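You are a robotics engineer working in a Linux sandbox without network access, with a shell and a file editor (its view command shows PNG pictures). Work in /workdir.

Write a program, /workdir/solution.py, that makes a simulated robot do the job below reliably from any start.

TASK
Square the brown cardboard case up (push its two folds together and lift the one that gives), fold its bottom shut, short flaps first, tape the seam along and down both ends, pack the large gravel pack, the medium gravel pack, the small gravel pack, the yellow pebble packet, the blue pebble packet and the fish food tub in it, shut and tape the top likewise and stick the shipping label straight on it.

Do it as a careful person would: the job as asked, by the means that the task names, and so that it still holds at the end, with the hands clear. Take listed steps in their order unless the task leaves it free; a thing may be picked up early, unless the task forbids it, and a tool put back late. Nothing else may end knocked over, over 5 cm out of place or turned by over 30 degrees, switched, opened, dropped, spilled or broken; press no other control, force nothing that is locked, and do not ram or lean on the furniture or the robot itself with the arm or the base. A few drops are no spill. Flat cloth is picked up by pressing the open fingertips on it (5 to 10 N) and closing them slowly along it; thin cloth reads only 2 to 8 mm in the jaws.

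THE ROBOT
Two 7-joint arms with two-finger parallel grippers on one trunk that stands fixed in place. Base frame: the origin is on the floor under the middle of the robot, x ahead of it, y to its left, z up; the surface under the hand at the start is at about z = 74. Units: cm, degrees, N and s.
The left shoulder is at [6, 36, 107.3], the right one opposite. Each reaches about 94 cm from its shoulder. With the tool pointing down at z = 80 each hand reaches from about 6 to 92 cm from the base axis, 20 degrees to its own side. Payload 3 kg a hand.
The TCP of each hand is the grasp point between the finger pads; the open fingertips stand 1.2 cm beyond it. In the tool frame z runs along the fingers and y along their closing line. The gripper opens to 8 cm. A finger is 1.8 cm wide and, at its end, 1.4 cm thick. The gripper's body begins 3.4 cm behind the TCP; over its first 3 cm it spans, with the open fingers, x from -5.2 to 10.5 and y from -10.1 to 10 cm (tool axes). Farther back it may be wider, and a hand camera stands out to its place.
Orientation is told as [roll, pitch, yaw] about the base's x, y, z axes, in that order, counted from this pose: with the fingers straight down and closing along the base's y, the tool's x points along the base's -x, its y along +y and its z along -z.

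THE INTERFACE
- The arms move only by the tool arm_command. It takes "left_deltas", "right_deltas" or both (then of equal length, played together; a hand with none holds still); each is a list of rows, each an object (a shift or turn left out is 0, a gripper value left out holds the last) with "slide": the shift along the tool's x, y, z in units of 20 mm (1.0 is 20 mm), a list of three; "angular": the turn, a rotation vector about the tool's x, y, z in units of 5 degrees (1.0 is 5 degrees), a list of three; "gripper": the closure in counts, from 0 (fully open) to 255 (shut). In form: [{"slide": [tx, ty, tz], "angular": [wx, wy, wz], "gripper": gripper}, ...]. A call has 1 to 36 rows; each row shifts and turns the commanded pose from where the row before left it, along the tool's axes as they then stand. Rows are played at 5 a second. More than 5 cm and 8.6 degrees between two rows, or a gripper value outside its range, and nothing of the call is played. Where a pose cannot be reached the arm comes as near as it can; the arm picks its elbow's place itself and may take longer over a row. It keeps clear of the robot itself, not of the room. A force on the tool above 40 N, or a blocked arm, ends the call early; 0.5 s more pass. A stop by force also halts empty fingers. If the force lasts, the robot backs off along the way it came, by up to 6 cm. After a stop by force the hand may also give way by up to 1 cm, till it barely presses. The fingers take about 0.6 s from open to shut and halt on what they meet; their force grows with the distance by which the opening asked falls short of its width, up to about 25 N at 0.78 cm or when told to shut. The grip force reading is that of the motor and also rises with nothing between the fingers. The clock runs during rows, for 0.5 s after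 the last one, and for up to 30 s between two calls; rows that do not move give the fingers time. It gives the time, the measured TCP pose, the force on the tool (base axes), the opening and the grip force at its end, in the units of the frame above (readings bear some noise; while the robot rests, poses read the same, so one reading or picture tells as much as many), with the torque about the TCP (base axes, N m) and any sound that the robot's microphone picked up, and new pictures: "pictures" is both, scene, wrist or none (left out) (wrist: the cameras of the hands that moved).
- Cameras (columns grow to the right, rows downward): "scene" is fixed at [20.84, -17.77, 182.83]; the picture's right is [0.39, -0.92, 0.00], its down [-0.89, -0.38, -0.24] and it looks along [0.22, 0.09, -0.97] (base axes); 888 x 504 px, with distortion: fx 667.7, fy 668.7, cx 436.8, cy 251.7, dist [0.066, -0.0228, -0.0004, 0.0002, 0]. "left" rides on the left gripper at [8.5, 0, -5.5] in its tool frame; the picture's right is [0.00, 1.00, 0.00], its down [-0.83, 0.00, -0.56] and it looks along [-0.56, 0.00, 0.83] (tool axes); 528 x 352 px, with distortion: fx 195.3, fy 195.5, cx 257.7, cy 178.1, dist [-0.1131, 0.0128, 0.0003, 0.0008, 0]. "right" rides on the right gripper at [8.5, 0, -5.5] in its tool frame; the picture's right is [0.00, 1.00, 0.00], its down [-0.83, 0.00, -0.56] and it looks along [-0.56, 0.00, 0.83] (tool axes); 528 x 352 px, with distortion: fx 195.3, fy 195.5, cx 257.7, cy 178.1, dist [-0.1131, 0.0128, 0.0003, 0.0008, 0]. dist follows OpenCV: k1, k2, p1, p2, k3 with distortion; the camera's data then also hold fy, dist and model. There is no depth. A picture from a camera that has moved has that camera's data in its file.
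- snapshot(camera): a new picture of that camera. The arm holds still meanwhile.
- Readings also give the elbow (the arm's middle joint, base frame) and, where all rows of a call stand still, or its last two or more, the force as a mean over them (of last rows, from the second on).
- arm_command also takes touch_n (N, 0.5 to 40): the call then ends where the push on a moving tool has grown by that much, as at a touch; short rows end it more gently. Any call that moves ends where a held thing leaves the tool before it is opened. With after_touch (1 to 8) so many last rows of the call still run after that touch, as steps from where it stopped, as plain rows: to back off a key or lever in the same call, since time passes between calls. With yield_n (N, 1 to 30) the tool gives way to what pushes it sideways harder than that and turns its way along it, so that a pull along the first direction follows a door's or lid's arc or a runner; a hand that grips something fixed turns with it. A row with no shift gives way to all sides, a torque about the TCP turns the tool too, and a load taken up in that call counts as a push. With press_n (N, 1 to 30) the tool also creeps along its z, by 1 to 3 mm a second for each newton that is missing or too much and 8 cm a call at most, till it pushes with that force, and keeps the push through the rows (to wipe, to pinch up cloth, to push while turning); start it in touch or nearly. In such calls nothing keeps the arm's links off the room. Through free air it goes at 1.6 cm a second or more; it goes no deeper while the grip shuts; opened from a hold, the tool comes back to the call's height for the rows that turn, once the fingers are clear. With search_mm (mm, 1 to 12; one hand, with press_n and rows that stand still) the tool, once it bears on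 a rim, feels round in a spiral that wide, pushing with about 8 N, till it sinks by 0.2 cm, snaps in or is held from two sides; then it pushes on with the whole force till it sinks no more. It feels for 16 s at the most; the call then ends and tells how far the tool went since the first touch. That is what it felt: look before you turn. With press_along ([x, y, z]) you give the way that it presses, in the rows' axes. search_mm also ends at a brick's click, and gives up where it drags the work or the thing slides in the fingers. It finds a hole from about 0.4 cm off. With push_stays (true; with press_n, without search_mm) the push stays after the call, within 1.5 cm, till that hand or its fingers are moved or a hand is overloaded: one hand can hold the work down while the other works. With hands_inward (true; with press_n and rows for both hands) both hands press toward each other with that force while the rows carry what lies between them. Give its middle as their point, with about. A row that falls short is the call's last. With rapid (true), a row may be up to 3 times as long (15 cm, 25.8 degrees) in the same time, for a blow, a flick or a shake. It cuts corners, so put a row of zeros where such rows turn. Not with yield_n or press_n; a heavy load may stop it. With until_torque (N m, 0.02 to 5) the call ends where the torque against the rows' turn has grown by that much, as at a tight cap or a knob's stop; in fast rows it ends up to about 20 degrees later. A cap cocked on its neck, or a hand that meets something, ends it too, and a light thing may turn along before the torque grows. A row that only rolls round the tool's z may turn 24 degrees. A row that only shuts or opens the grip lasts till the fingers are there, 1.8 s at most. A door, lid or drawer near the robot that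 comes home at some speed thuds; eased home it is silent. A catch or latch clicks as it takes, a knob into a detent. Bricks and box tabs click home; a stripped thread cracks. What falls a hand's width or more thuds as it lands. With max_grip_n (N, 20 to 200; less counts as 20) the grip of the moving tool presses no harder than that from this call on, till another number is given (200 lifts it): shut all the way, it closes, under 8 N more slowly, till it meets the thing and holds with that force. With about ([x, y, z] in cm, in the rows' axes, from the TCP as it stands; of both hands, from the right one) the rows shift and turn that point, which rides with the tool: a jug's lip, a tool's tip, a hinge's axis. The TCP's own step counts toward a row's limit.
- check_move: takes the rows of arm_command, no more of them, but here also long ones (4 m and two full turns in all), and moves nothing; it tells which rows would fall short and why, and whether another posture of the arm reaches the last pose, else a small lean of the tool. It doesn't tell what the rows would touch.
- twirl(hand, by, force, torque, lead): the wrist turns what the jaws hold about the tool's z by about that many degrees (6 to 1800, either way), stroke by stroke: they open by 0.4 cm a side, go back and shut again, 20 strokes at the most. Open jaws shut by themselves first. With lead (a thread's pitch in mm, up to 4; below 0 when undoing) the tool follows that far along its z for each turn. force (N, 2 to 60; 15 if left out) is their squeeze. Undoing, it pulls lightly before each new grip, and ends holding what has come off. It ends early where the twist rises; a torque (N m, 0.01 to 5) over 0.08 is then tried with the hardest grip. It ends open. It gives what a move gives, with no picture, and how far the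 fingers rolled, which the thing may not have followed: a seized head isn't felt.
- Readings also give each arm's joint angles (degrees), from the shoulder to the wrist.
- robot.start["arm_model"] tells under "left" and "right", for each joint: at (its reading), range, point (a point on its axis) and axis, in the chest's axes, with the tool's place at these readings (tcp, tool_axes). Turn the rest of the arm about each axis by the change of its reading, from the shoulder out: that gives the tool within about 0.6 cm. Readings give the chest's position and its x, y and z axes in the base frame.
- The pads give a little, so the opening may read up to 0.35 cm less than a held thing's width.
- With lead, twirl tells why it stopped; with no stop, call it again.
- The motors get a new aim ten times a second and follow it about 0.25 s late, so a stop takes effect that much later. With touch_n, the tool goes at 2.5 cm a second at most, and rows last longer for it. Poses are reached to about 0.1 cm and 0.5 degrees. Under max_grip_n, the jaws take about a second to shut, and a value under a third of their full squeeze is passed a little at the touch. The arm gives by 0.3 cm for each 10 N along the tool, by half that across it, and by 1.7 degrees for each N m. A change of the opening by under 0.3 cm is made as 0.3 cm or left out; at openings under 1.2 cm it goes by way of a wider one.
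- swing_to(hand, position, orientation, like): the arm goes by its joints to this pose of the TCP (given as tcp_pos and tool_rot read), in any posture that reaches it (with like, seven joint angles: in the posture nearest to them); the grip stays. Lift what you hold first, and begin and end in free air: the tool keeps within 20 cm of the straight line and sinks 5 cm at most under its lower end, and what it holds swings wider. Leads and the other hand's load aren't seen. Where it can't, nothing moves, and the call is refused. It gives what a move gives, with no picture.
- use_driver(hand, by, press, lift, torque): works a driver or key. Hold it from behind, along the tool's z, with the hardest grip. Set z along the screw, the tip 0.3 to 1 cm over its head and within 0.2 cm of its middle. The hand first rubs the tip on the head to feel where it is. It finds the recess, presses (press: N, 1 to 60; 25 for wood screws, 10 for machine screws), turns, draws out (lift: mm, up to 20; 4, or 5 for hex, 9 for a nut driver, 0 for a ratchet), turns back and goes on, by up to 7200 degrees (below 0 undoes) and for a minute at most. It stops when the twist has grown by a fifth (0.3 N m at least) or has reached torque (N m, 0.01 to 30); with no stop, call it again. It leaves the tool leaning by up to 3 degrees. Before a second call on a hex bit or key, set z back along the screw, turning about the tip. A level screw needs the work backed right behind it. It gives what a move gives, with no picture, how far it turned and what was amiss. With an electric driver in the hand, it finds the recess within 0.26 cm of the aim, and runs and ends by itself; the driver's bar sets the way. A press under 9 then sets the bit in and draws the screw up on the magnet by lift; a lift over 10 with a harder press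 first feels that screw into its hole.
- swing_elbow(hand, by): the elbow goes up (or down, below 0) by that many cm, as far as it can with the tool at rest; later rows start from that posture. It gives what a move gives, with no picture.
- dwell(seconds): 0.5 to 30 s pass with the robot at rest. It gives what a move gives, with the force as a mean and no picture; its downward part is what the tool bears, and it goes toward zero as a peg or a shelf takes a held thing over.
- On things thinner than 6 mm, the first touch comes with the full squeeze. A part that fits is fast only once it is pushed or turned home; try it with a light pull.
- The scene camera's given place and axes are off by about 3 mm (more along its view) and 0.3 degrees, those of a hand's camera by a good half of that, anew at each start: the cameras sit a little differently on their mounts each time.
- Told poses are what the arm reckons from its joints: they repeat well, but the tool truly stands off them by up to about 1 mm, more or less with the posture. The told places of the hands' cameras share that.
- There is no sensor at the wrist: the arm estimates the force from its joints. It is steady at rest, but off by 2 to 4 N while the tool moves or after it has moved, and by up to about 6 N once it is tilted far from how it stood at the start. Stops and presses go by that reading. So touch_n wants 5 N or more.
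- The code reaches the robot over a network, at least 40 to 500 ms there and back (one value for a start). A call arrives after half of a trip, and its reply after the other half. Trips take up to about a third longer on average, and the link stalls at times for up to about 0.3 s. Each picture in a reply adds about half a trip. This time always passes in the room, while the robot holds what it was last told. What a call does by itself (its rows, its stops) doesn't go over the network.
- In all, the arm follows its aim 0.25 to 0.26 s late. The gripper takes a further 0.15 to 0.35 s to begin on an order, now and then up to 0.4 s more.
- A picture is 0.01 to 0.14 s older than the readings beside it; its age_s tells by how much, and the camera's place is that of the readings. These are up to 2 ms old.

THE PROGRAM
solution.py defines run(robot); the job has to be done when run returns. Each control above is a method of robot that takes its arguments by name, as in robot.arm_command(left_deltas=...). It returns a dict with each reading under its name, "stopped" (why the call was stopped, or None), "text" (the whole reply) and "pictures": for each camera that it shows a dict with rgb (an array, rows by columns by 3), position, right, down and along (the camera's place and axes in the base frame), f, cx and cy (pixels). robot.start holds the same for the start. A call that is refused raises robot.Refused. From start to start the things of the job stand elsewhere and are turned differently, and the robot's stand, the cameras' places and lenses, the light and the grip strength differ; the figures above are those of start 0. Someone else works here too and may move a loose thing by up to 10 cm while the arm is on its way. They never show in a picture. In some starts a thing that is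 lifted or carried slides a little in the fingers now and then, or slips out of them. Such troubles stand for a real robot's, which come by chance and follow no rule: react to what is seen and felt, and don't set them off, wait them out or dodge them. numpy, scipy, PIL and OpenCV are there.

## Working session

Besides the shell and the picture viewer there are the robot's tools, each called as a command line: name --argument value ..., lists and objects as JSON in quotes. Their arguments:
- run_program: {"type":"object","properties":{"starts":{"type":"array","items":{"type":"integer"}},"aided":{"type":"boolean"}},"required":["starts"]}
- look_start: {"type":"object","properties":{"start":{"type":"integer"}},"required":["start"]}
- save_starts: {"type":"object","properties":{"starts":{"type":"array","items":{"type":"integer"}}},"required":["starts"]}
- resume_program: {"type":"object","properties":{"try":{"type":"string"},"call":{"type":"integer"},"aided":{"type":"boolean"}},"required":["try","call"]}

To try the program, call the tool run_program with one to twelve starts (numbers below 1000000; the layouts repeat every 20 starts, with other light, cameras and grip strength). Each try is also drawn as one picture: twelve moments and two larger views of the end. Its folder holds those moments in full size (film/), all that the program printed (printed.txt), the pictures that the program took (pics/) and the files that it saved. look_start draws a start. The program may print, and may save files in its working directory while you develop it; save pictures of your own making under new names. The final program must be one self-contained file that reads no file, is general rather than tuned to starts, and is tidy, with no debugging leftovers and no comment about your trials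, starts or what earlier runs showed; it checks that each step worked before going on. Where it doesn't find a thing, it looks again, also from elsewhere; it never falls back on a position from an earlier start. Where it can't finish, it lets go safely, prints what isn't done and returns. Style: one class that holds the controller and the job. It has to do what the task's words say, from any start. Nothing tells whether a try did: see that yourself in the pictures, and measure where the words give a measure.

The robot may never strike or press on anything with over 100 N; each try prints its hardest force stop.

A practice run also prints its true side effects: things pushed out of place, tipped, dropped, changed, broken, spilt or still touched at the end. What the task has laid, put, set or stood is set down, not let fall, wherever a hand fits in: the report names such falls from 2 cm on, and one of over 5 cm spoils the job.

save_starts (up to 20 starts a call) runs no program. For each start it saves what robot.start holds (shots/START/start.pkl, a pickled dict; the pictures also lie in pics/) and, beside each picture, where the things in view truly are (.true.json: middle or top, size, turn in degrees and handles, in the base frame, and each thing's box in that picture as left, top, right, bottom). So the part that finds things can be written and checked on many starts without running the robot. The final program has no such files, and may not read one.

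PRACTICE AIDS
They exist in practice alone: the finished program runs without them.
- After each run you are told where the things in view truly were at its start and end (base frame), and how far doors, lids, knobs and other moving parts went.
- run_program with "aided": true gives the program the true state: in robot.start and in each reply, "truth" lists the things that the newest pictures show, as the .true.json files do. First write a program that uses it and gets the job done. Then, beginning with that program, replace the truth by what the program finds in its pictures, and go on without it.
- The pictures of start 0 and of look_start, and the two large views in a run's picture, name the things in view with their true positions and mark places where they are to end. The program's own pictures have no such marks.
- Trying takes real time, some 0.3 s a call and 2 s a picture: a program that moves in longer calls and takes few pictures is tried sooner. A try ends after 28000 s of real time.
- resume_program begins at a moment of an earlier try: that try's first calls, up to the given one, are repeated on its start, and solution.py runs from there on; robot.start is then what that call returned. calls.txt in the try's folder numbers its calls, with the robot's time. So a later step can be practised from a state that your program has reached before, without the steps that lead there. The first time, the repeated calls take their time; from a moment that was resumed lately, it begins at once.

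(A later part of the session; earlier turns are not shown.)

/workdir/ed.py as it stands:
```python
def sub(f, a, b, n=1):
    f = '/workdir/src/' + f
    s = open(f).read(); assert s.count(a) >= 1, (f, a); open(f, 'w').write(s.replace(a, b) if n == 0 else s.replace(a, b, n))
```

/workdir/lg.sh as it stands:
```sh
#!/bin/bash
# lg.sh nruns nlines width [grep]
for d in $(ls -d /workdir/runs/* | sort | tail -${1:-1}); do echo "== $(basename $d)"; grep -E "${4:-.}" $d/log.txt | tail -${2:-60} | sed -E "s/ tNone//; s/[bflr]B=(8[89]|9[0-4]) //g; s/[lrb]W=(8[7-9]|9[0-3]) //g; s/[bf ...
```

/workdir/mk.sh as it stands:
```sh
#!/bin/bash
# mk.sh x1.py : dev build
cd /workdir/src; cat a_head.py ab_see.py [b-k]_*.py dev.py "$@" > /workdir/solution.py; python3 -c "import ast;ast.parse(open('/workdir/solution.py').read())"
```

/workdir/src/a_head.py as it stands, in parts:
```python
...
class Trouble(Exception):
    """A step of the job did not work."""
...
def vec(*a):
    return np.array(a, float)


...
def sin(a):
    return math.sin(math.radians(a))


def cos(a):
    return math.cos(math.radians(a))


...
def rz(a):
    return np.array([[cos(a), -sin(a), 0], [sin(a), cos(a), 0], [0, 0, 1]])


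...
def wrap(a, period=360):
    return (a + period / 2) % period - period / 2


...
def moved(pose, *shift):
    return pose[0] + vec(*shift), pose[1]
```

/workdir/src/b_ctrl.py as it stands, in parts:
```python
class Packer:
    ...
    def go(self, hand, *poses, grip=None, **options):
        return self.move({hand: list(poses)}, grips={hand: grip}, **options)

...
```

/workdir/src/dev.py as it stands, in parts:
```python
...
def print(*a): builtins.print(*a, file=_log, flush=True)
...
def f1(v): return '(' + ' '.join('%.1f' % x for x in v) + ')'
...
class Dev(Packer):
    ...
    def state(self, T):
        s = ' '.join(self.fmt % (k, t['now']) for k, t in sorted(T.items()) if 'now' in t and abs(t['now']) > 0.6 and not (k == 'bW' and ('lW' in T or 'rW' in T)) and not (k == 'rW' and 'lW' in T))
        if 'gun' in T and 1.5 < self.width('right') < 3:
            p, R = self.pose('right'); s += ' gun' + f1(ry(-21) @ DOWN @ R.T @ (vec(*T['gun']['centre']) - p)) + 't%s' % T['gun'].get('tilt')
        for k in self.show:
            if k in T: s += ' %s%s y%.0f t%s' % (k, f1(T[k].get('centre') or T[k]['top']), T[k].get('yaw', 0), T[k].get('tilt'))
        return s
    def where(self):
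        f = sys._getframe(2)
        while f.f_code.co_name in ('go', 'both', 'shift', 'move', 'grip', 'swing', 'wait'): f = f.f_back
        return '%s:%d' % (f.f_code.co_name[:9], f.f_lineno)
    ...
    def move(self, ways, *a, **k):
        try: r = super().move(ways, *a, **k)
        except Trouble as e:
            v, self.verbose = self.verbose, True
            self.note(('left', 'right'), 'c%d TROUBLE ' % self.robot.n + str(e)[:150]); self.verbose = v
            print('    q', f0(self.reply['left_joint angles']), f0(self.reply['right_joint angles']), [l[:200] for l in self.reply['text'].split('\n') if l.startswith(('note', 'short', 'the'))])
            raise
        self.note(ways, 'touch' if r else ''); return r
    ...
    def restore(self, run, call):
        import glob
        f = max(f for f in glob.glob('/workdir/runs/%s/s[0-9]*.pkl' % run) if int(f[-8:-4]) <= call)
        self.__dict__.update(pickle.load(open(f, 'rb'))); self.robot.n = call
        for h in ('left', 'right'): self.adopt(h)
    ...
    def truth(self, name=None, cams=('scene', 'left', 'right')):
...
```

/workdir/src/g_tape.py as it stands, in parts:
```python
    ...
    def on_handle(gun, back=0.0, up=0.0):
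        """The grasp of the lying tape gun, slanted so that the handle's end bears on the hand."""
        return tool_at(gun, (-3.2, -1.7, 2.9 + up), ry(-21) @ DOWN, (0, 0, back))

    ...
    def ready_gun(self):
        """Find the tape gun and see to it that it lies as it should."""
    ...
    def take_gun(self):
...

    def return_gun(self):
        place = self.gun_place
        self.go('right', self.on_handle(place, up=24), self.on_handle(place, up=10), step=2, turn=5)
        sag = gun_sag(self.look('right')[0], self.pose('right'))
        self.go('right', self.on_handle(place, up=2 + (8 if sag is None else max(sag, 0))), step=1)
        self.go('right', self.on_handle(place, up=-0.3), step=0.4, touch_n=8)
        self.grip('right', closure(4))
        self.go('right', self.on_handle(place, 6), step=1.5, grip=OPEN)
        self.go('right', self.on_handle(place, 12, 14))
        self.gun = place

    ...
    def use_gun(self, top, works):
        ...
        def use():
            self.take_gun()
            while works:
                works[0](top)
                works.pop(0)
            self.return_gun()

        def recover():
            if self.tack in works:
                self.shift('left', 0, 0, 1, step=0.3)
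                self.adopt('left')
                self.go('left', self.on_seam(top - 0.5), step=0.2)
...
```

run_program --starts '[42,46,52,54,45,48]' --aided true

```text
start 42: the program ran to its end; ended at 1253 s after 543 calls; force stops 0; side effects: none; picture: runs/118_start42/film.png
truly, at the start (base frame, cm): brown cardboard case middle [45.2, -9.9, 74.1], turned -75.0 degrees; large gravel pack middle [57.7, 32.0, 76.3], turned 89.0 degrees; brown cardboard case inside top [40.9, -11.1, 82.3], turned -75.0 degrees; medium gravel pack middle [49.4, 31.9, 76.0], turned 92.0 degrees; small gravel pack middle [41.1, 31.7, 75.8], turned 95.0 degrees; yellow pebble packet middle [58.0, 21.3, 75.7], turned 93.0 degrees; blue pebble packet middle [49.7, 21.2, 75.7], turned 88.0 degrees; fish food tub middle [41.4, 21.0, 76.3], turned 91.0 degrees; shipping label middle [71.5, -45.0, 81.5], turned -90.0 degrees; order tray middle [49.5, 27.4, 74.6], turned 91.0 degrees; brown cardboard case back top flap middle [58.1, -23.0, 75.0], turned to 0.0 degrees (shut 90.0, open 0.0); teal t-shirt middle [81.1, 32.9, 77.4], its own corners (two of the hem, then the upper outer ends) [[82.3, 29.7, 75.2], [82.9, 32.3, 74.5], [89.7, 38.8, 74.5], [71.2, 30.2, 74.6]], the middle of its top edge [79.4, 37.3, 74.6], 21% lying open; pink washing tub middle [81.0, 32.8, 77.5], turned 0.0 degrees; brown cardboard case back wall middle [49.4, -25.4, 75.0], turned to 178.0 degrees (shut 90.0, open 0.0); cardboard case leaflet middle [91.3, -7.0, 87.3], turned -74.0 degrees; brown cardboard case front top flap middle [53.9, -7.6, 74.1], turned to 0.0 degrees (shut 90.0, open 0.0)
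truly, at the end (base frame, cm): brown cardboard case middle [60.4, -21.5, 79.1], turned -88.0 degrees; shipping label middle [47.7, -22.1, 84.3], turned 2.0 degrees; brown cardboard case right top flap middle [52.4, -30.0, 83.8], turned to 89.9 degrees (shut 90.0, open 0.0); brown cardboard case back top flap middle [48.1, -22.2, 84.1], turned to 90.2 degrees (shut 90.0, open 0.0); brown cardboard case right wall middle [52.6, -34.0, 79.1], turned to 88.6 degrees (shut 90.0, open 0.0)
truly, parts that move: brown cardboard case back top flap turns from 90 (shut) to 0 (open) degrees: 0 at the start, -97.7 to 90.3 on the way, 90.2 at the end; brown cardboard case back wall turns from 90 (shut) to 0 (open) degrees: 178 at the start, 46.5 to 178 on the way, 91.4 at the end; brown cardboard case front top flap turns from 90 (shut) to 0 (open) degrees: 0 at the start, -98.5 to 90.5 on the way, 90 at the end; brown cardboard case left top flap turns from 90 (shut) to 0 (open) degrees: 0 at the start, -96 to 102 on the way, 89.9 at the end; brown cardboard case back bottom flap turns from 90 (shut) to 0 (open) degrees: 0 at the start, 0 to 90.3 on the way, 90 at the end; brown cardboard case left wall turns from 90 (shut) to 0 (open) degrees: 2 at the start, 2 to 133.5 on the way, 88.6 at the end; brown cardboard case left bottom flap turns from 90 (shut) to 0 (open) degrees: 0 at the start, 0 to 148.2 on the way, 89.7 at the end; brown cardboard case front bottom flap turns from 90 (shut) to 0 (open) degrees: 0 at the start, 0 to 90.4 on the way, 90 at the end

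start 46: the program ran to its end; ended at 1106 s after 528 calls; force stops 0; side effects: none; picture: runs/118_start46/film.png
truly, at the start (base frame, cm): brown cardboard case middle [64.0, -10.0, 74.1], turned -90.0 degrees; large gravel pack middle [63.3, 14.9, 76.3], turned 2.0 degrees; brown cardboard case inside top [59.5, -10.0, 82.3], turned -90.0 degrees; medium gravel pack middle [62.7, 23.2, 76.0], turned 5.0 degrees; small gravel pack middle [62.0, 31.4, 75.8], turned 8.0 degrees; yellow pebble packet middle [52.6, 14.1, 75.7], turned 6.0 degrees; blue pebble packet middle [52.0, 22.3, 75.7], turned 1.0 degrees; fish food tub middle [51.4, 30.6, 76.3], turned 4.0 degrees; shipping label middle [81.5, -45.0, 81.5], turned -90.0 degrees; order tray middle [58.2, 22.8, 74.6], turned 4.0 degrees; brown cardboard case back wall middle [64.0, -26.0, 75.0], turned to 178.0 degrees (shut 90.0, open 0.0); brown cardboard case back bottom flap middle [55.0, -26.0, 75.0], turned to 0.0 degrees (shut 90.0, open 0.0); brown cardboard case back top flap middle [73.1, -26.0, 75.0], turned to 0.0 degrees (shut 90.0, open 0.0); brown cardboard case front bottom flap middle [55.0, -10.0, 74.1], turned to 0.0 degrees (shut 90.0, open 0.0); brown cardboard case left bottom flap middle [55.3, -6.0, 74.8], turned to 0.0 degrees (shut 90.0, open 0.0); brown cardboard case left wall middle [64.0, -6.0, 74.8], turned to 2.0 degrees (shut 90.0, open 0.0)
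truly, at the end (base frame, cm): brown cardboard case middle [60.9, -21.9, 79.1], turned -91.0 degrees; shipping label middle [48.5, -21.4, 84.3], turned -1.0 degrees; brown cardboard case right top flap middle [52.4, -30.0, 83.8], turned to 89.7 degrees (shut 90.0, open 0.0); brown cardboard case right wall middle [52.4, -34.0, 79.1], turned to 88.7 degrees (shut 90.0, open 0.0); brown cardboard case back top flap middle [48.6, -21.9, 84.1], turned to 90.0 degrees (shut 90.0, open 0.0)
truly, parts that move: brown cardboard case back wall turns from 90 (shut) to 0 (open) degrees: 178 at the start, 46.4 to 178 on the way, 91.3 at the end; brown cardboard case back bottom flap turns from 90 (shut) to 0 (open) degrees: 0 at the start, 0 to 90.3 on the way, 90 at the end; brown cardboard case back top flap turns from 90 (shut) to 0 (open) degrees: 0 at the start, -99.3 to 90.3 on the way, 90 at the end; brown cardboard case front bottom flap turns from 90 (shut) to 0 (open) degrees: 0 at the start, 0 to 90.3 on the way, 90 at the end; brown cardboard case left bottom flap turns from 90 (shut) to 0 (open) degrees: 0 at the start, 0 to 145.8 on the way, 89.7 at the end; brown cardboard case left wall turns from 90 (shut) to 0 (open) degrees: 2 at the start, 2 to 133.6 on the way, 88.7 at the end; brown cardboard case front top flap turns from 90 (shut) to 0 (open) degrees: 0 at the start, -100.5 to 90.3 on the way, 89.8 at the end; brown cardboard case left top flap turns from 90 (shut) to 0 (open) degrees: 0 at the start, -96.6 to 101.5 on the way, 89.7 at the end

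start 52: the program ran to its end; ended at 1136 s after 545 calls; force stops 0; side effects: none; picture: runs/118_start52/film.png
truly, at the start (base frame, cm): brown cardboard case middle [41.2, -6.6, 74.1], turned -101.0 degrees; large gravel pack middle [31.0, 15.0, 76.3], turned -92.0 degrees; brown cardboard case inside top [36.8, -5.7, 82.3], turned -101.0 degrees; medium gravel pack middle [39.3, 14.9, 76.0], turned -89.0 degrees; small gravel pack middle [47.6, 14.9, 75.8], turned -86.0 degrees; yellow pebble packet middle [31.1, 25.7, 75.7], turned -88.0 degrees; blue pebble packet middle [39.4, 25.6, 75.7], turned -93.0 degrees; fish food tub middle [47.7, 25.6, 76.3], turned -90.0 degrees; shipping label middle [63.4, -44.9, 81.5], turned -89.0 degrees; cardboard case leaflet middle [79.0, -8.6, 87.3], turned -86.0 degrees; order tray middle [39.3, 19.4, 74.6], turned -90.0 degrees; brown cardboard case front top flap middle [50.1, -8.3, 74.1], turned to 0.0 degrees (shut 90.0, open 0.0); brown cardboard case back top flap middle [46.9, -24.0, 75.0], turned to 0.0 degrees (shut 90.0, open 0.0); teal t-shirt middle [71.1, 32.9, 77.4], its own corners (two of the hem, then the upper outer ends) [[72.3, 29.7, 75.2], [72.9, 32.3, 74.5], [79.7, 38.8, 74.5], [61.2, 30.2, 74.6]], the middle of its top edge [69.4, 37.3, 74.6], 21% lying open; brown cardboard case left top flap middle [50.5, -4.3, 74.8], turned to 0.0 degrees (shut 90.0, open 0.0); pink washing tub middle [71.0, 32.8, 77.5], turned 0.0 degrees
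truly, at the end (base frame, cm): brown cardboard case middle [53.3, -21.5, 79.1], turned -89.0 degrees; shipping label middle [41.1, -21.9, 84.3], turned 1.0 degrees; brown cardboard case right top flap middle [45.3, -29.9, 83.8], turned to 89.9 degrees (shut 90.0, open 0.0); brown cardboard case right wall middle [45.4, -33.9, 79.1], turned to 89.0 degrees (shut 90.0, open 0.0); brown cardboard case back top flap middle [41.1, -22.0, 84.1], turned to 90.2 degrees (shut 90.0, open 0.0); order tray middle [39.3, 19.4, 74.6], turned -90.0 degrees; blue tape gun middle [45.5, -61.0, 76.9], turned 7.0 degrees; brown cardboard case front top flap middle [49.3, -21.5, 84.1], turned to 89.9 degrees (shut 90.0, open 0.0)
truly, parts that move: brown cardboard case front top flap turns from 90 (shut) to 0 (open) degrees: 0 at the start, -99.7 to 90 on the way, 89.9 at the end; brown cardboard case back top flap turns from 90 (shut) to 0 (open) degrees: 0 at the start, -97.8 to 90.3 on the way, 90.2 at the end; brown cardboard case left top flap turns from 90 (shut) to 0 (open) degrees: 0 at the start, -98.1 to 101.3 on the way, 89.9 at the end; brown cardboard case back wall turns from 90 (shut) to 0 (open) degrees: 178 at the start, 46.9 to 178 on the way, 91 at the end; brown cardboard case left wall turns from 90 (shut) to 0 (open) degrees: 2 at the start, 2 to 133.1 on the way, 89 at the end; brown cardboard case left bottom flap turns from 90 (shut) to 0 (open) degrees: 0 at the start, 0 to 147.1 on the way, 89.7 at the end; brown cardboard case front bottom flap turns from 90 (shut) to 0 (open) degrees: 0 at the start, 0 to 90.4 on the way, 90 at the end; brown cardboard case back bottom flap turns from 90 (shut) to 0 (open) degrees: 0 at the start, 0 to 90.3 on the way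, 90 at the end

start 54: the program ran to its end; ended at 1087 s after 546 calls; force stops 1, the hardest at 41 N; side effects: none; picture: runs/118_start54/film.png
truly, at the start (base frame, cm): brown cardboard case middle [42.0, -8.1, 74.1], turned -83.0 degrees; large gravel pack middle [31.4, 13.4, 76.3], turned -93.0 degrees; brown cardboard case inside top [37.6, -8.6, 82.3], turned -83.0 degrees; medium gravel pack middle [39.7, 13.2, 76.0], turned -90.0 degrees; small gravel pack middle [48.0, 13.1, 75.8], turned -87.0 degrees; yellow pebble packet middle [31.6, 24.1, 75.7], turned -89.0 degrees; blue pebble packet middle [39.9, 23.9, 75.7], turned -94.0 degrees; fish food tub middle [48.2, 23.8, 76.3], turned -91.0 degrees; shipping label middle [64.8, -44.0, 81.5], turned -91.0 degrees; cardboard case leaflet middle [76.3, -12.1, 87.3], turned -91.0 degrees; teal t-shirt middle [71.2, 32.9, 77.4], its own corners (two of the hem, then the upper outer ends) [[72.3, 29.7, 75.2], [73.0, 32.3, 74.5], [79.8, 38.7, 74.5], [61.2, 30.2, 74.6]], the middle of its top edge [69.5, 37.3, 74.6], 21% lying open; pink washing tub middle [71.0, 32.8, 77.5], turned 0.0 degrees; brown cardboard case back top flap middle [52.9, -22.9, 75.0], turned to 0.0 degrees (shut 90.0, open 0.0); order tray middle [39.8, 17.7, 74.6], turned -91.0 degrees; brown cardboard case front top flap middle [51.0, -7.0, 74.1], turned to 0.0 degrees (shut 90.0, open 0.0); brown cardboard case back wall middle [43.9, -24.0, 75.0], turned to 178.0 degrees (shut 90.0, open 0.0)
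truly, at the end (base frame, cm): brown cardboard case middle [53.4, -21.2, 79.1], turned -89.0 degrees; shipping label middle [40.8, -21.9, 84.3], turned 1.0 degrees; brown cardboard case right top flap middle [45.3, -29.7, 83.8], turned to 89.8 degrees (shut 90.0, open 0.0); brown cardboard case right wall middle [45.4, -33.7, 79.1], turned to 88.5 degrees (shut 90.0, open 0.0); brown cardboard case back top flap middle [41.1, -21.8, 84.1], turned to 90.1 degrees (shut 90.0, open 0.0); order tray middle [39.8, 17.7, 74.6], turned -91.0 degrees; blue tape gun middle [44.1, -58.6, 76.9], turned 10.0 degrees; brown cardboard case front top flap middle [49.3, -21.3, 84.1], turned to 89.8 degrees (shut 90.0, open 0.0)
truly, parts that move: brown cardboard case back top flap turns from 90 (shut) to 0 (open) degrees: 0 at the start, -98.6 to 90.3 on the way, 90.1 at the end; brown cardboard case front top flap turns from 90 (shut) to 0 (open) degrees: 0 at the start, -100.5 to 90.4 on the way, 89.8 at the end; brown cardboard case back wall turns from 90 (shut) to 0 (open) degrees: 178 at the start, 46 to 178 on the way, 91.5 at the end; brown cardboard case left top flap turns from 90 (shut) to 0 (open) degrees: 0 at the start, -97.6 to 100.6 on the way, 89.8 at the end; brown cardboard case left wall turns from 90 (shut) to 0 (open) degrees: 2 at the start, 2 to 134 on the way, 88.5 at the end; brown cardboard case left bottom flap turns from 90 (shut) to 0 (open) degrees: 0 at the start, 0 to 148.2 on the way, 89.7 at the end; brown cardboard case front bottom flap turns from 90 (shut) to 0 (open) degrees: 0 at the start, 0 to 90.5 on the way, 90 at the end; brown cardboard case back bottom flap turns from 90 (shut) to 0 (open) degrees: 0 at the start, 0 to 90.4 on the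 way, 90 at the end

start 45: the program ran to its end; ended at 1310 s after 552 calls; force stops 0; side effects: none; picture: runs/118_start45/film.png
truly, at the start (base frame, cm): brown cardboard case middle [53.4, -15.6, 74.1], turned -78.0 degrees; large gravel pack middle [45.4, 8.3, 76.3], turned -91.0 degrees; brown cardboard case inside top [49.0, -16.5, 82.3], turned -78.0 degrees; medium gravel pack middle [53.7, 8.4, 76.0], turned -88.0 degrees; small gravel pack middle [62.0, 8.5, 75.8], turned -85.0 degrees; yellow pebble packet middle [45.3, 19.0, 75.7], turned -87.0 degrees; blue pebble packet middle [53.6, 19.1, 75.7], turned -92.0 degrees; fish food tub middle [61.9, 19.2, 76.3], turned -89.0 degrees; shipping label middle [76.5, -50.0, 81.5], turned -90.0 degrees; order tray middle [53.6, 12.9, 74.6], turned -89.0 degrees; brown cardboard case back bottom flap middle [47.7, -33.1, 75.0], turned to 0.0 degrees (shut 90.0, open 0.0); brown cardboard case back wall middle [56.5, -31.3, 75.0], turned to 178.0 degrees (shut 90.0, open 0.0); brown cardboard case front bottom flap middle [44.5, -17.4, 74.1], turned to 0.0 degrees (shut 90.0, open 0.0); brown cardboard case back top flap middle [65.4, -29.5, 75.0], turned to 0.0 degrees (shut 90.0, open 0.0); brown cardboard case left bottom flap middle [44.0, -13.4, 74.8], turned to 0.0 degrees (shut 90.0, open 0.0); brown cardboard case left wall middle [52.6, -11.7, 74.8], turned to 2.0 degrees (shut 90.0, open 0.0)
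truly, at the end (base frame, cm): shipping label middle [48.0, -25.1, 84.3], turned 1.0 degrees; brown cardboard case right top flap middle [52.7, -33.2, 83.8], turned to 89.9 degrees (shut 90.0, open 0.0); brown cardboard case back top flap middle [48.6, -25.3, 84.1], turned to 90.2 degrees (shut 90.0, open 0.0); brown cardboard case right wall middle [52.8, -37.3, 79.1], turned to 89.2 degrees (shut 90.0, open 0.0); brown cardboard case back wall middle [44.5, -25.3, 79.1], turned to 90.8 degrees (shut 90.0, open 0.0)
truly, parts that move: brown cardboard case back bottom flap turns from 90 (shut) to 0 (open) degrees: 0 at the start, 0 to 90.3 on the way, 90 at the end; brown cardboard case back wall turns from 90 (shut) to 0 (open) degrees: 178 at the start, 46.5 to 178 on the way, 90.8 at the end; brown cardboard case front bottom flap turns from 90 (shut) to 0 (open) degrees: 0 at the start, 0 to 90.5 on the way, 90 at the end; brown cardboard case back top flap turns from 90 (shut) to 0 (open) degrees: 0 at the start, -102.7 to 90.3 on the way, 90.2 at the end; brown cardboard case left bottom flap turns from 90 (shut) to 0 (open) degrees: 0 at the start, 0 to 143.6 on the way, 89.7 at the end; brown cardboard case left wall turns from 90 (shut) to 0 (open) degrees: 2 at the start, 2 to 133.5 on the way, 89.2 at the end; brown cardboard case front top flap turns from 90 (shut) to 0 (open) degrees: 0 at the start, -98.7 to 90.5 on the way, 89.9 at the end; brown cardboard case left top flap turns from 90 (shut) to 0 (open) degrees: 0 at the start, -97.8 to 101.2 on the way, 89.9 at the end

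start 48: the program ran to its end; ended at 1382 s after 716 calls; force stops 6, the hardest at 52 N; side effects: none; picture: runs/118_start48/film.png
truly, at the start (base frame, cm): large gravel pack middle [51.2, 24.1, 76.3], turned -96.0 degrees; brown cardboard case inside top [59.5, -10.0, 82.3], turned -90.0 degrees; medium gravel pack middle [59.5, 23.5, 76.0], turned -93.0 degrees; small gravel pack middle [67.8, 23.0, 75.8], turned -90.0 degrees; yellow pebble packet middle [51.9, 34.7, 75.7], turned -92.0 degrees; blue pebble packet middle [60.2, 34.2, 75.7], turned -97.0 degrees; fish food tub middle [68.5, 33.7, 76.3], turned -94.0 degrees; shipping label middle [81.5, -45.0, 81.5], turned -90.0 degrees; brown cardboard case back bottom flap middle [55.0, -26.0, 75.0], turned to 0.0 degrees (shut 90.0, open 0.0); brown cardboard case front bottom flap middle [55.0, -10.0, 74.1], turned to 0.0 degrees (shut 90.0, open 0.0); brown cardboard case left bottom flap middle [55.3, -6.0, 74.8], turned to 0.0 degrees (shut 90.0, open 0.0); brown cardboard case back wall middle [64.0, -26.0, 75.0], turned to 178.0 degrees (shut 90.0, open 0.0); brown cardboard case left wall middle [64.0, -6.0, 74.8], turned to 2.0 degrees (shut 90.0, open 0.0); brown cardboard case back top flap middle [73.1, -26.0, 75.0], turned to 0.0 degrees (shut 90.0, open 0.0); brown cardboard case front top flap middle [73.0, -10.0, 74.1], turned to 0.0 degrees (shut 90.0, open 0.0); brown cardboard case left top flap middle [72.7, -6.0, 74.8], turned to 0.0 degrees (shut 90.0, open 0.0)
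truly, at the end (base frame, cm): brown cardboard case middle [61.3, -21.7, 79.1], turned -91.0 degrees; shipping label middle [49.0, -21.3, 84.3], turned -1.0 degrees; brown cardboard case right top flap middle [52.9, -29.8, 83.8], turned to 89.9 degrees (shut 90.0, open 0.0); brown cardboard case right wall middle [52.9, -33.9, 79.1], turned to 88.7 degrees (shut 90.0, open 0.0); brown cardboard case back top flap middle [49.0, -21.8, 84.1], turned to 90.2 degrees (shut 90.0, open 0.0)
truly, parts that move: brown cardboard case back bottom flap turns from 90 (shut) to 0 (open) degrees: 0 at the start, 0 to 90.3 on the way, 90 at the end; brown cardboard case front bottom flap turns from 90 (shut) to 0 (open) degrees: 0 at the start, 0 to 90.5 on the way, 90 at the end; brown cardboard case left bottom flap turns from 90 (shut) to 0 (open) degrees: 0 at the start, 0 to 147.1 on the way, 89.7 at the end; brown cardboard case back wall turns from 90 (shut) to 0 (open) degrees: 178 at the start, 46.5 to 178 on the way, 91.3 at the end; brown cardboard case left wall turns from 90 (shut) to 0 (open) degrees: 2 at the start, 2 to 133.5 on the way, 88.7 at the end; brown cardboard case back top flap turns from 90 (shut) to 0 (open) degrees: 0 at the start, -95 to 90.3 on the way, 90.2 at the end; brown cardboard case front top flap turns from 90 (shut) to 0 (open) degrees: 0 at the start, -99.3 to 90 on the way, 90 at the end; brown cardboard case left top flap turns from 90 (shut) to 0 (open) degrees: 0 at the start, -96.3 to 101.3 on the way, 89.9 at the end
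```

```bash
cd /workdir; ./sm.sh 6 | grep -v "label seen\|label(\|^    q\|truth end" | cut -c1-230; for d in $(ls -d runs/* | sort | tail -6); do grep "^confirm" $d/log.txt | grep -oE "(null )?in=[0-9]+" | tr '\n' ' '; echo; done
```

```text
== 118_start42
tape 0.0 6.2 6.0
lean large gravel pack -13
lean yellow pebble packet -13
c322 confirm blue pebble packet (2.6 -0.1 0.3) q0.11 err (-5.1 0.2 0.6)
Trying again, as the blue pebble packet is no longer where it was.
tape 0.0 7.0 7.0
l(-0.5 -7.1 2.6)t0 m(-0.5 7.2 2.3)t0 s(1.0 0.1 1.7)t0 y(-0.6 -6.6 5.8)t3 b(-0.5 6.8 5.2)t1 t(0.8 -0.0 5.0)t1
== 118_start45
c72 case(53.0 -24.6 0.7 4.5)  err(0.1 -0.3 0.2) q0.82 lW=86
tape 0.0 7.0 6.8
c312 confirm yellow pebble packet (2.0 0.0 0.0) q0.08 err (-2.6 6.7 -0.4)
Trying again, as the yellow pebble packet is no longer where it was.
tape 0.0 7.0 7.0
l(-0.4 -7.6 2.6)t0 m(0.5 6.9 2.3)t0 s(0.8 0.2 1.7)t0 y(-0.2 -7.6 5.8)t1 b(-0.1 6.7 5.2)t1 t(0.5 0.0 5.0)t1
== 118_start46
tape 0.0 6.8 6.2
tape 0.0 7.0 7.0
l(-0.5 -7.1 2.6)t0 m(0.5 7.5 2.3)t0 s(0.4 0.2 1.7)t0 y(-0.7 -6.8 5.8)t3 b(-0.8 6.8 5.2)t1 t(0.8 -0.0 5.0)t1
== 118_start48
return_gu:1003 L(52.3 -12.8 103.6) F(-1 2 1) R(60.9 -60.5 91.6) F(-2 -1 -2) w2.21 bB=90 fB=90 lB=93 lW=89 rB=93 gun(13.2 1.7 -7.4)t33 c190 TROUBLE stopped in row 26 (right hand): the force on the tool
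Trying again, as stopped in row 26 (right hand): the force on the tool passed its limit at 40 N (the readings are from after the stop).
return_gu:1003 L(52.4 -12.8 103.5) F(0 1 0) R(61.6 -59.5 94.7) F(-2 -1 -3) w2.19 bB=90 fB=90 lB=93 lW=89 rB=93 gun(11.8 1.7 -9.5)t40 c192 TROUBLE stopped in row 13 (right hand): the force on the tool 
Trying again, as stopped in row 13 (right hand): the force on the tool passed its limit at 40 N (the readings are from after the stop).
return_gu:1003 L(52.4 -12.8 103.5) F(1 3 -1) R(60.8 -60.7 91.8) F(0 -3 0) w2.19 bB=90 fB=90 lB=93 lW=89 rB=93 gun(13.1 1.8 -8.1)t33 c194 TROUBLE stopped in row 15 (right hand): the force on the tool p
Trying again, as stopped in row 15 (right hand): the force on the tool passed its limit at 52 N (the readings are from after the stop).
return_gu:1003 L(52.4 -12.7 103.5) F(-1 1 0) R(61.0 -60.2 92.8) F(-2 1 -1) w2.21 bB=90 fB=90 lB=93 lW=89 rB=93 gun(12.6 1.8 -8.4)t36 c196 TROUBLE stopped in row 14 (right hand): the force on the tool 
Trying again, as stopped in row 14 (right hand): the force on the tool passed its limit at 45 N (the readings are from after the stop).
return_gu:1003 L(52.4 -12.7 103.5) F(-1 2 0) R(61.7 -59.7 94.3) F(-4 -1 -3) w2.19 bB=90 fB=90 lB=93 lW=89 rB=93 gun(12.1 1.7 -9.3)t39 c198 TROUBLE stopped in row 13 (right hand): the force on the tool
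Trying again, as stopped in row 13 (right hand): the force on the tool passed its limit at 40 N (the readings are from after the stop).
return_gu:1003 L(52.4 -12.7 103.5) F(-1 1 2) R(60.9 -60.3 91.4) F(-4 0 -2) w2.21 bB=90 fB=90 lB=93 lW=89 rB=93 gun(13.1 1.7 -7.1)t32 c200 TROUBLE stopped in row 15 (right hand): the force on the tool 
Trying again, as stopped in row 15 (right hand): the force on the tool passed its limit at 40 N (the readings are from after the stop).
tape 0.0 6.5 1.0
c318 case(52.8 -14.8 -2.9 4.1)  err(0.1 -0.2 0.4) q0.80 bB=90 fB=90 lB=95 lW=89 rB=93
tape 0.0 7.0 6.8
lean small gravel pack -13
pick:1235 L(60.1 34.2 83.3) F(1 1 0) w3.62 R(30.1 -62.0 116.0) F(-1 0 -1) lT=-56 lW=89 c468 TROUBLE stopped in row 3 (left hand): the held thing left the tool
Trying again, as stopped in row 3 (left hand): the held thing left the tool.
pick:1235 L(53.0 31.2 83.5) F(-1 1 0) w3.22 R(30.0 -62.0 116.0) F(-2 1 -2) lT=-56 lW=89 c488 TROUBLE stopped in row 3 (left hand): the held thing left the tool
Trying again, as stopped in row 3 (left hand): the held thing left the tool.
tape 0.0 7.0 7.0
l(-0.7 -7.9 2.6)t0 m(0.3 7.1 2.3)t0 s(1.3 0.1 1.7)t0 y(-0.5 -7.0 5.8)t3 b(-0.6 6.9 5.2)t1 t(0.3 -0.0 5.0)t1
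== 118_start52
tape 0.0 6.2 6.0
tape 0.0 7.0 7.0
l(-1.0 -8.0 2.6)t0 m(-0.7 7.0 2.3)t0 s(0.6 0.1 1.7)t0 y(-1.1 -6.8 5.8)t3 b(-0.8 6.8 5.2)t1 t(0.3 -0.1 5.0)t1
== 118_start54
tape 0.0 6.2 5.5
tape 0.0 7.0 7.0
l(-0.9 -8.1 2.6)t0 m(-0.5 6.9 2.3)t0 s(0.2 0.0 1.7)t0 y(-1.3 -6.7 5.8)t3 b(-1.2 7.1 5.2)t1 t(0.6 -0.1 5.0)t1
in=67 in=72 null in=0 in=30 in=43 in=45 null in=0 in=29 
in=71 in=48 null in=0 in=29 in=44 in=40 null in=0 in=26 
in=64 in=54 null in=0 in=28 in=44 in=40 null in=0 in=26 
in=70 in=49 null in=0 in=32 in=45 in=39 null in=0 in=22 
in=71 in=72 null in=0 in=29 in=42 in=42 null in=0 in=26 
in=75 in=68 null in=0 in=30 in=44 in=43 null in=0 in=28 
```

```bash
cd /workdir; cat > tmp/e1.py <<'E'
from ed import sub
s=open('src/g_tape.py').read()
a=s.index("    def return_gun"); b=s.index("        self.go('right', self.on_handle(place, up=-0.3)")
s=s[:a]+'''    def return_gun(self):
        """Lay the tape gun back. The hand comes down on an arc about the gun's nose, which may hang low."""
        def lowered(angle):
            ahead = rz(place[2]) @ vec(min(10, 27.6 * (1 - cos(angle))), 0, 0)
            return moved(self.on_handle(place, up=27.6 * sin(angle)), *ahead)

        place = self.gun_place
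        self.go('right', lowered(70), step=2, turn=5)
        self.go('right', *[lowered(angle) for angle in (50, 40, 30, 20, 10, 4)], step=0.8, persist=True)
'''+s[b:]
open('src/g_tape.py','w').write(s)
sub('g_tape.py', """            self.return_gun()

        def recover():""", """            self.return_gun()
            self.ready_gun()
            if np.any(abs(wrap(vec(*self.gun) - self.gun_place)) > (3, 3, 20)):
                raise Trouble('the tape gun is not back in its place')

        def recover():""")
sub('dev.py', "        try: r = super().move(ways, *a, **k)\n", "        if sys._getframe(1).f_code.co_name == 'move': print('c%d PERSIST' % self.robot.n, self.where(), self.reply['stopped'][:90], f1(self.reply['left_tcp_pos']), f1(self.reply['right_tcp_pos']))\n        try: r = super().move(ways, *a, **k)\n")
E
python3 -c "exec(open('tmp/e1.py').read())"; grep -v "arm_command$\|snapshot$\|swing_to$\|dwell$" runs/118_start54/calls.txt | head -5; ls runs/118_start48/s0[12]*.pkl | tr '\n' ' '; cat > src/x18.py <<'E'
def main(b):
    b.restore('118_start48', 189); b.verbose = True; b.show = ('gun',)
    print(b.state(b.truth(None, ('right', 'scene'))), b.gun_place)
    b.return_gun(); b.verbose = False
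    b.ready_gun(); print(vec(*b.gun) - b.gun_place)
    b.take_gun(); b.verbose = True; b.return_gun(); b.verbose = False
    b.ready_gun(); print(vec(*b.gun) - b.gun_place)
E
./mk.sh x18.py
```

```text
runs/118_start48/s0101.pkl runs/118_start48/s0109.pkl runs/118_start48/s0216.pkl runs/118_start48/s0249.pkl runs/118_start48/s0256.pkl 
```

resume_program --try "118_start48" --call 189 --aided true

```text
start 48: the program ran to its end; ended at 366 s after 2 calls; force stops 0; side effects: tape gun is still touched; picture: runs/119_start48/film.png
truly, at the start (base frame, cm): large gravel pack middle [51.2, 24.1, 76.3], turned -96.0 degrees; brown cardboard case inside top [59.5, -10.0, 82.3], turned -90.0 degrees; medium gravel pack middle [59.5, 23.5, 76.0], turned -93.0 degrees; small gravel pack middle [67.8, 23.0, 75.8], turned -90.0 degrees; yellow pebble packet middle [51.9, 34.7, 75.7], turned -92.0 degrees; blue pebble packet middle [60.2, 34.2, 75.7], turned -97.0 degrees; fish food tub middle [68.5, 33.7, 76.3], turned -94.0 degrees; shipping label middle [81.5, -45.0, 81.5], turned -90.0 degrees; brown cardboard case back bottom flap middle [55.0, -26.0, 75.0], turned to 0.0 degrees (shut 90.0, open 0.0); brown cardboard case front bottom flap middle [55.0, -10.0, 74.1], turned to 0.0 degrees (shut 90.0, open 0.0); brown cardboard case left bottom flap middle [55.3, -6.0, 74.8], turned to 0.0 degrees (shut 90.0, open 0.0); brown cardboard case back wall middle [64.0, -26.0, 75.0], turned to 178.0 degrees (shut 90.0, open 0.0); brown cardboard case left wall middle [64.0, -6.0, 74.8], turned to 2.0 degrees (shut 90.0, open 0.0); brown cardboard case back top flap middle [73.1, -26.0, 75.0], turned to 0.0 degrees (shut 90.0, open 0.0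); brown cardboard case front top flap middle [73.0, -10.0, 74.1], turned to 0.0 degrees (shut 90.0, open 0.0); brown cardboard case left top flap middle [72.7, -6.0, 74.8], turned to 0.0 degrees (shut 90.0, open 0.0)
truly, at the end (base frame, cm): brown cardboard case middle [44.7, -15.0, 87.0], turned -92.0 degrees; large gravel pack middle [51.2, 24.1, 76.3], turned -96.0 degrees; brown cardboard case inside top [52.9, -15.3, 91.5], turned -92.0 degrees; medium gravel pack middle [59.5, 23.5, 76.0], turned -93.0 degrees; small gravel pack middle [67.8, 23.0, 75.8], turned -90.0 degrees; yellow pebble packet middle [51.9, 34.7, 75.7], turned -92.0 degrees; blue pebble packet middle [60.2, 34.2, 75.7], turned -97.0 degrees; fish food tub middle [68.5, 33.7, 76.3], turned -94.0 degrees; shipping label middle [81.5, -45.0, 81.5], turned -90.0 degrees; brown cardboard case front bottom flap middle [48.8, -15.1, 92.0], turned to 90.4 degrees (shut 90.0, open 0.0); brown cardboard case back bottom flap middle [57.0, -15.7, 92.0], turned to 90.2 degrees (shut 90.0, open 0.0); brown cardboard case left bottom flap middle [53.1, -7.3, 91.5], turned to 93.0 degrees (shut 90.0, open 0.0); brown cardboard case right bottom flap middle [52.7, -23.5, 91.5], turned to 92.8 degrees (shut 90.0, open 0.0); blue tape gun middle [53.7, -38.0, 103.8], turned 88.0 degrees; brown cardboard case back wall middle [61.0, -15.9, 87.0], turned to 91.2 degrees (shut 90.0, open 0.0); brown cardboard case left wall middle [53.3, -3.3, 87.0], turned to 88.8 degrees (shut 90.0, open 0.0)
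truly, parts that move: brown cardboard case back bottom flap turns from 90 (shut) to 0 (open) degrees: 0 at the start, 0 to 90.3 on the way, 90.2 at the end; brown cardboard case front bottom flap turns from 90 (shut) to 0 (open) degrees: 0 at the start, 0 to 90.4 on the way, 90.4 at the end; brown cardboard case left bottom flap turns from 90 (shut) to 0 (open) degrees: 0 at the start, 0 to 147.1 on the way, 93 at the end; brown cardboard case back wall turns from 90 (shut) to 0 (open) degrees: 178 at the start, 46.5 to 178 on the way, 91.2 at the end; brown cardboard case left wall turns from 90 (shut) to 0 (open) degrees: 2 at the start, 2 to 133.5 on the way, 88.8 at the end; brown cardboard case back top flap turns from 90 (shut) to 0 (open) degrees: 0 at the start, 0 to 1.3 on the way, 0.7 at the end; brown cardboard case front top flap turns from 90 (shut) to 0 (open) degrees: 0 at the start, 0 to 1.9 on the way, 1.2 at the end; brown cardboard case left top flap turns from 90 (shut) to 0 (open) degrees: 0 at the start, 0 to 0.3 on the way, 0.3 at the end
```

```bash
cd /workdir; ./lg.sh 1 50 200
```

```text
== 119_start48
  truth None t=365 gun(14.6 -1.2 1.2)t91 gun(53.7 -38.0 103.8) y88 t91
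gun(14.6 -1.2 1.2)t91 gun(53.7 -38.0 103.8) y88 t91 None
confirm 
Traceback (most recent call last):
  File "solution.py", line 1612, in run
    try: main(b)
         ~~~~^^^
  File "solution.py", line 1650, in main
    b.return_gun(); b.verbose = False
    ~~~~~~~~~~~~^^
  File "solution.py", line 1008, in return_gun
    self.go('right', lowered(70), step=2, turn=5)
                     ~~~~~~~^^^^
  File "solution.py", line 1004, in lowered
    ahead = rz(place[2]) @ vec(min(10, 27.6 * (1 - cos(angle))), 0, 0)
               ~~~~~^^^
TypeError: 'NoneType' object is not subscriptable
```

```bash
cd /workdir && ls && cat src/x18.py && cat mk.sh fin.sh && grep -n "def return_gun" -A60 src/g_tape.py
```

```text
backup
chk.py
crop.py
dbg.py
e1.py
e10.py
e11.py
e12.py
e13.py
e14.py
e2.py
e3.py
e4.py
e5.py
e6.py
e7.py
e8.py
e9.py
ed.py
fin.sh
gdbg.py
geo.py
gt.py
gun.py
kin.py
lg.sh
lib0.py
lv.py
mk.sh
pics
pv.py
runs
shots
show.py
sm.sh
solution.py
src
start0
steps.py
tmp
tools_mont.py
vb.sh
vt.py
wv.py
def main(b):
    b.restore('118_start48', 189); b.verbose = True; b.show = ('gun',)
    print(b.state(b.truth(None, ('right', 'scene'))), b.gun_place)
    b.return_gun(); b.verbose = False
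    b.ready_gun(); print(vec(*b.gun) - b.gun_place)
    b.take_gun(); b.verbose = True; b.return_gun(); b.verbose = False
    b.ready_gun(); print(vec(*b.gun) - b.gun_place)
#!/bin/bash
# mk.sh x1.py : dev build
cd /workdir/src; cat a_head.py ab_see.py [b-k]_*.py dev.py "$@" > /workdir/solution.py; python3 -c "import ast;ast.parse(open('/workdir/solution.py').read())"
#!/bin/bash
# final build
cd /workdir/src; (cat a_head.py ab_see.py [b-k]_*.py; printf '\n\ndef run(robot):\n    Packer(robot).work()\n') > /workdir/solution.py; python3 -c "import ast;ast.parse(open('/workdir/solution.py').read())"; wc -l /workdir/solution.py
85:    def return_gun(self):
86-        """Lay the tape gun back. The hand comes down on an arc about the gun's nose, which may hang low."""
87-        def lowered(angle):
88-            ahead = rz(place[2]) @ vec(min(10, 27.6 * (1 - cos(angle))), 0, 0)
89-            return moved(self.on_handle(place, up=27.6 * sin(angle)), *ahead)
90-
91-        place = self.gun_place
92-        self.go('right', lowered(70), step=2, turn=5)
93-        self.go('right', *[lowered(angle) for angle in (50, 40, 30, 20, 10, 4)], step=0.8, persist=True)
94-        self.go('right', self.on_handle(place, up=-0.3), step=0.4, touch_n=8)
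95-        self.grip('right', closure(4))
96-        self.go('right', self.on_handle(place, 6), step=1.5, grip=OPEN)
97-        self.go('right', self.on_handle(place, 12, 14))
98-        self.gun = place
99-
100-    def on_seam(self, z):
101-        """The left hand with one finger over each long flap."""
102-        return tool_at(self.site, (0, 8, z), rx(-20) @ rz(-90) @ DOWN, (0.9, 0, TIP))
103-
104-    def over_seam(self, top):
105-        self.swing('left', self.on_seam(top + 14), [-45, 15, 0, 100, 0, 60, 45])
106-
107-    def hold_seam(self, top):
108-        self.over_seam(top)
109-        self.go('left', self.on_seam(top + 7), grip=OPEN)
110-        self.go('left', self.on_seam(top + 0.1), step=0.7)
111-        self.go('left', self.on_seam(top - 0.5), step=0.2)
112-
113-    def roller(self, top, y, z, slope):
114-        """The right hand with the gun's roller at y along the seam and z over it, the handle at this slope."""
115-        gun = np.column_stack([(0, cos(slope), -sin(slope)), (0, sin(slope), cos(slope)), (1, 0, 0)])
116-        return tool_at(self.site, vec(0, y, top + z + 0.25) + gun @ vec(-17.3, 3.35, self.sag - 0.7), gun @ ry(-21) @ DOWN)
117-
118-    def bear_on(self, pose, first, last, step):
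119-        """Go on from pose(first) in small steps until the tape is heard to take or the roller bears hard.
120-        Returns where that was, or first if neither happened."""
121-        before = self.rips
122-        for value in np.arange(first, last, step):
123-            self.go('right', pose(value), step=0.4, turn=2)
124-            if self.rips > before or np.linalg.norm(self.force('right') - self.unloaded) > 11:
125-                return value
126-        return first
127-
128-    def tack(self, top):
129-        """Join the long flaps with a short piece of tape, so that the left hand can let go of them."""
130-        roller = functools.partial(self.roller, top)
131-        self.go('right', roller(-16, 6, 55), step=3, turn=6)
132-        self.check_gun()
133-        self.go('right', roller(-2, 6, 55), roller(-2, 2.5, 55), step=2)
134-        before = self.rips
135-        z = self.bear_on(lambda z: roller(-2, z, 55), 1.1, -0.3, -0.2)
136-        for y in (-6, -10):
137-            z = self.bear_on(lambda z: roller(y, z, 55), z - 0.1, -0.5, -0.2)
138-        self.go('right', roller(-10, 11, 55), step=1)
139-        self.go('right', roller(-14, 7, 55), step=2)
140-        if self.rips < before + 3:
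141-            raise Trouble('the tape did not take')
142-        self.shift('left', 0, 0, 8, step=2)
143-
144-    def run_tape(self, top):
145-        """Run a strip up the left end, along the seam and down the right end, while the left hand steadies the case."""
```

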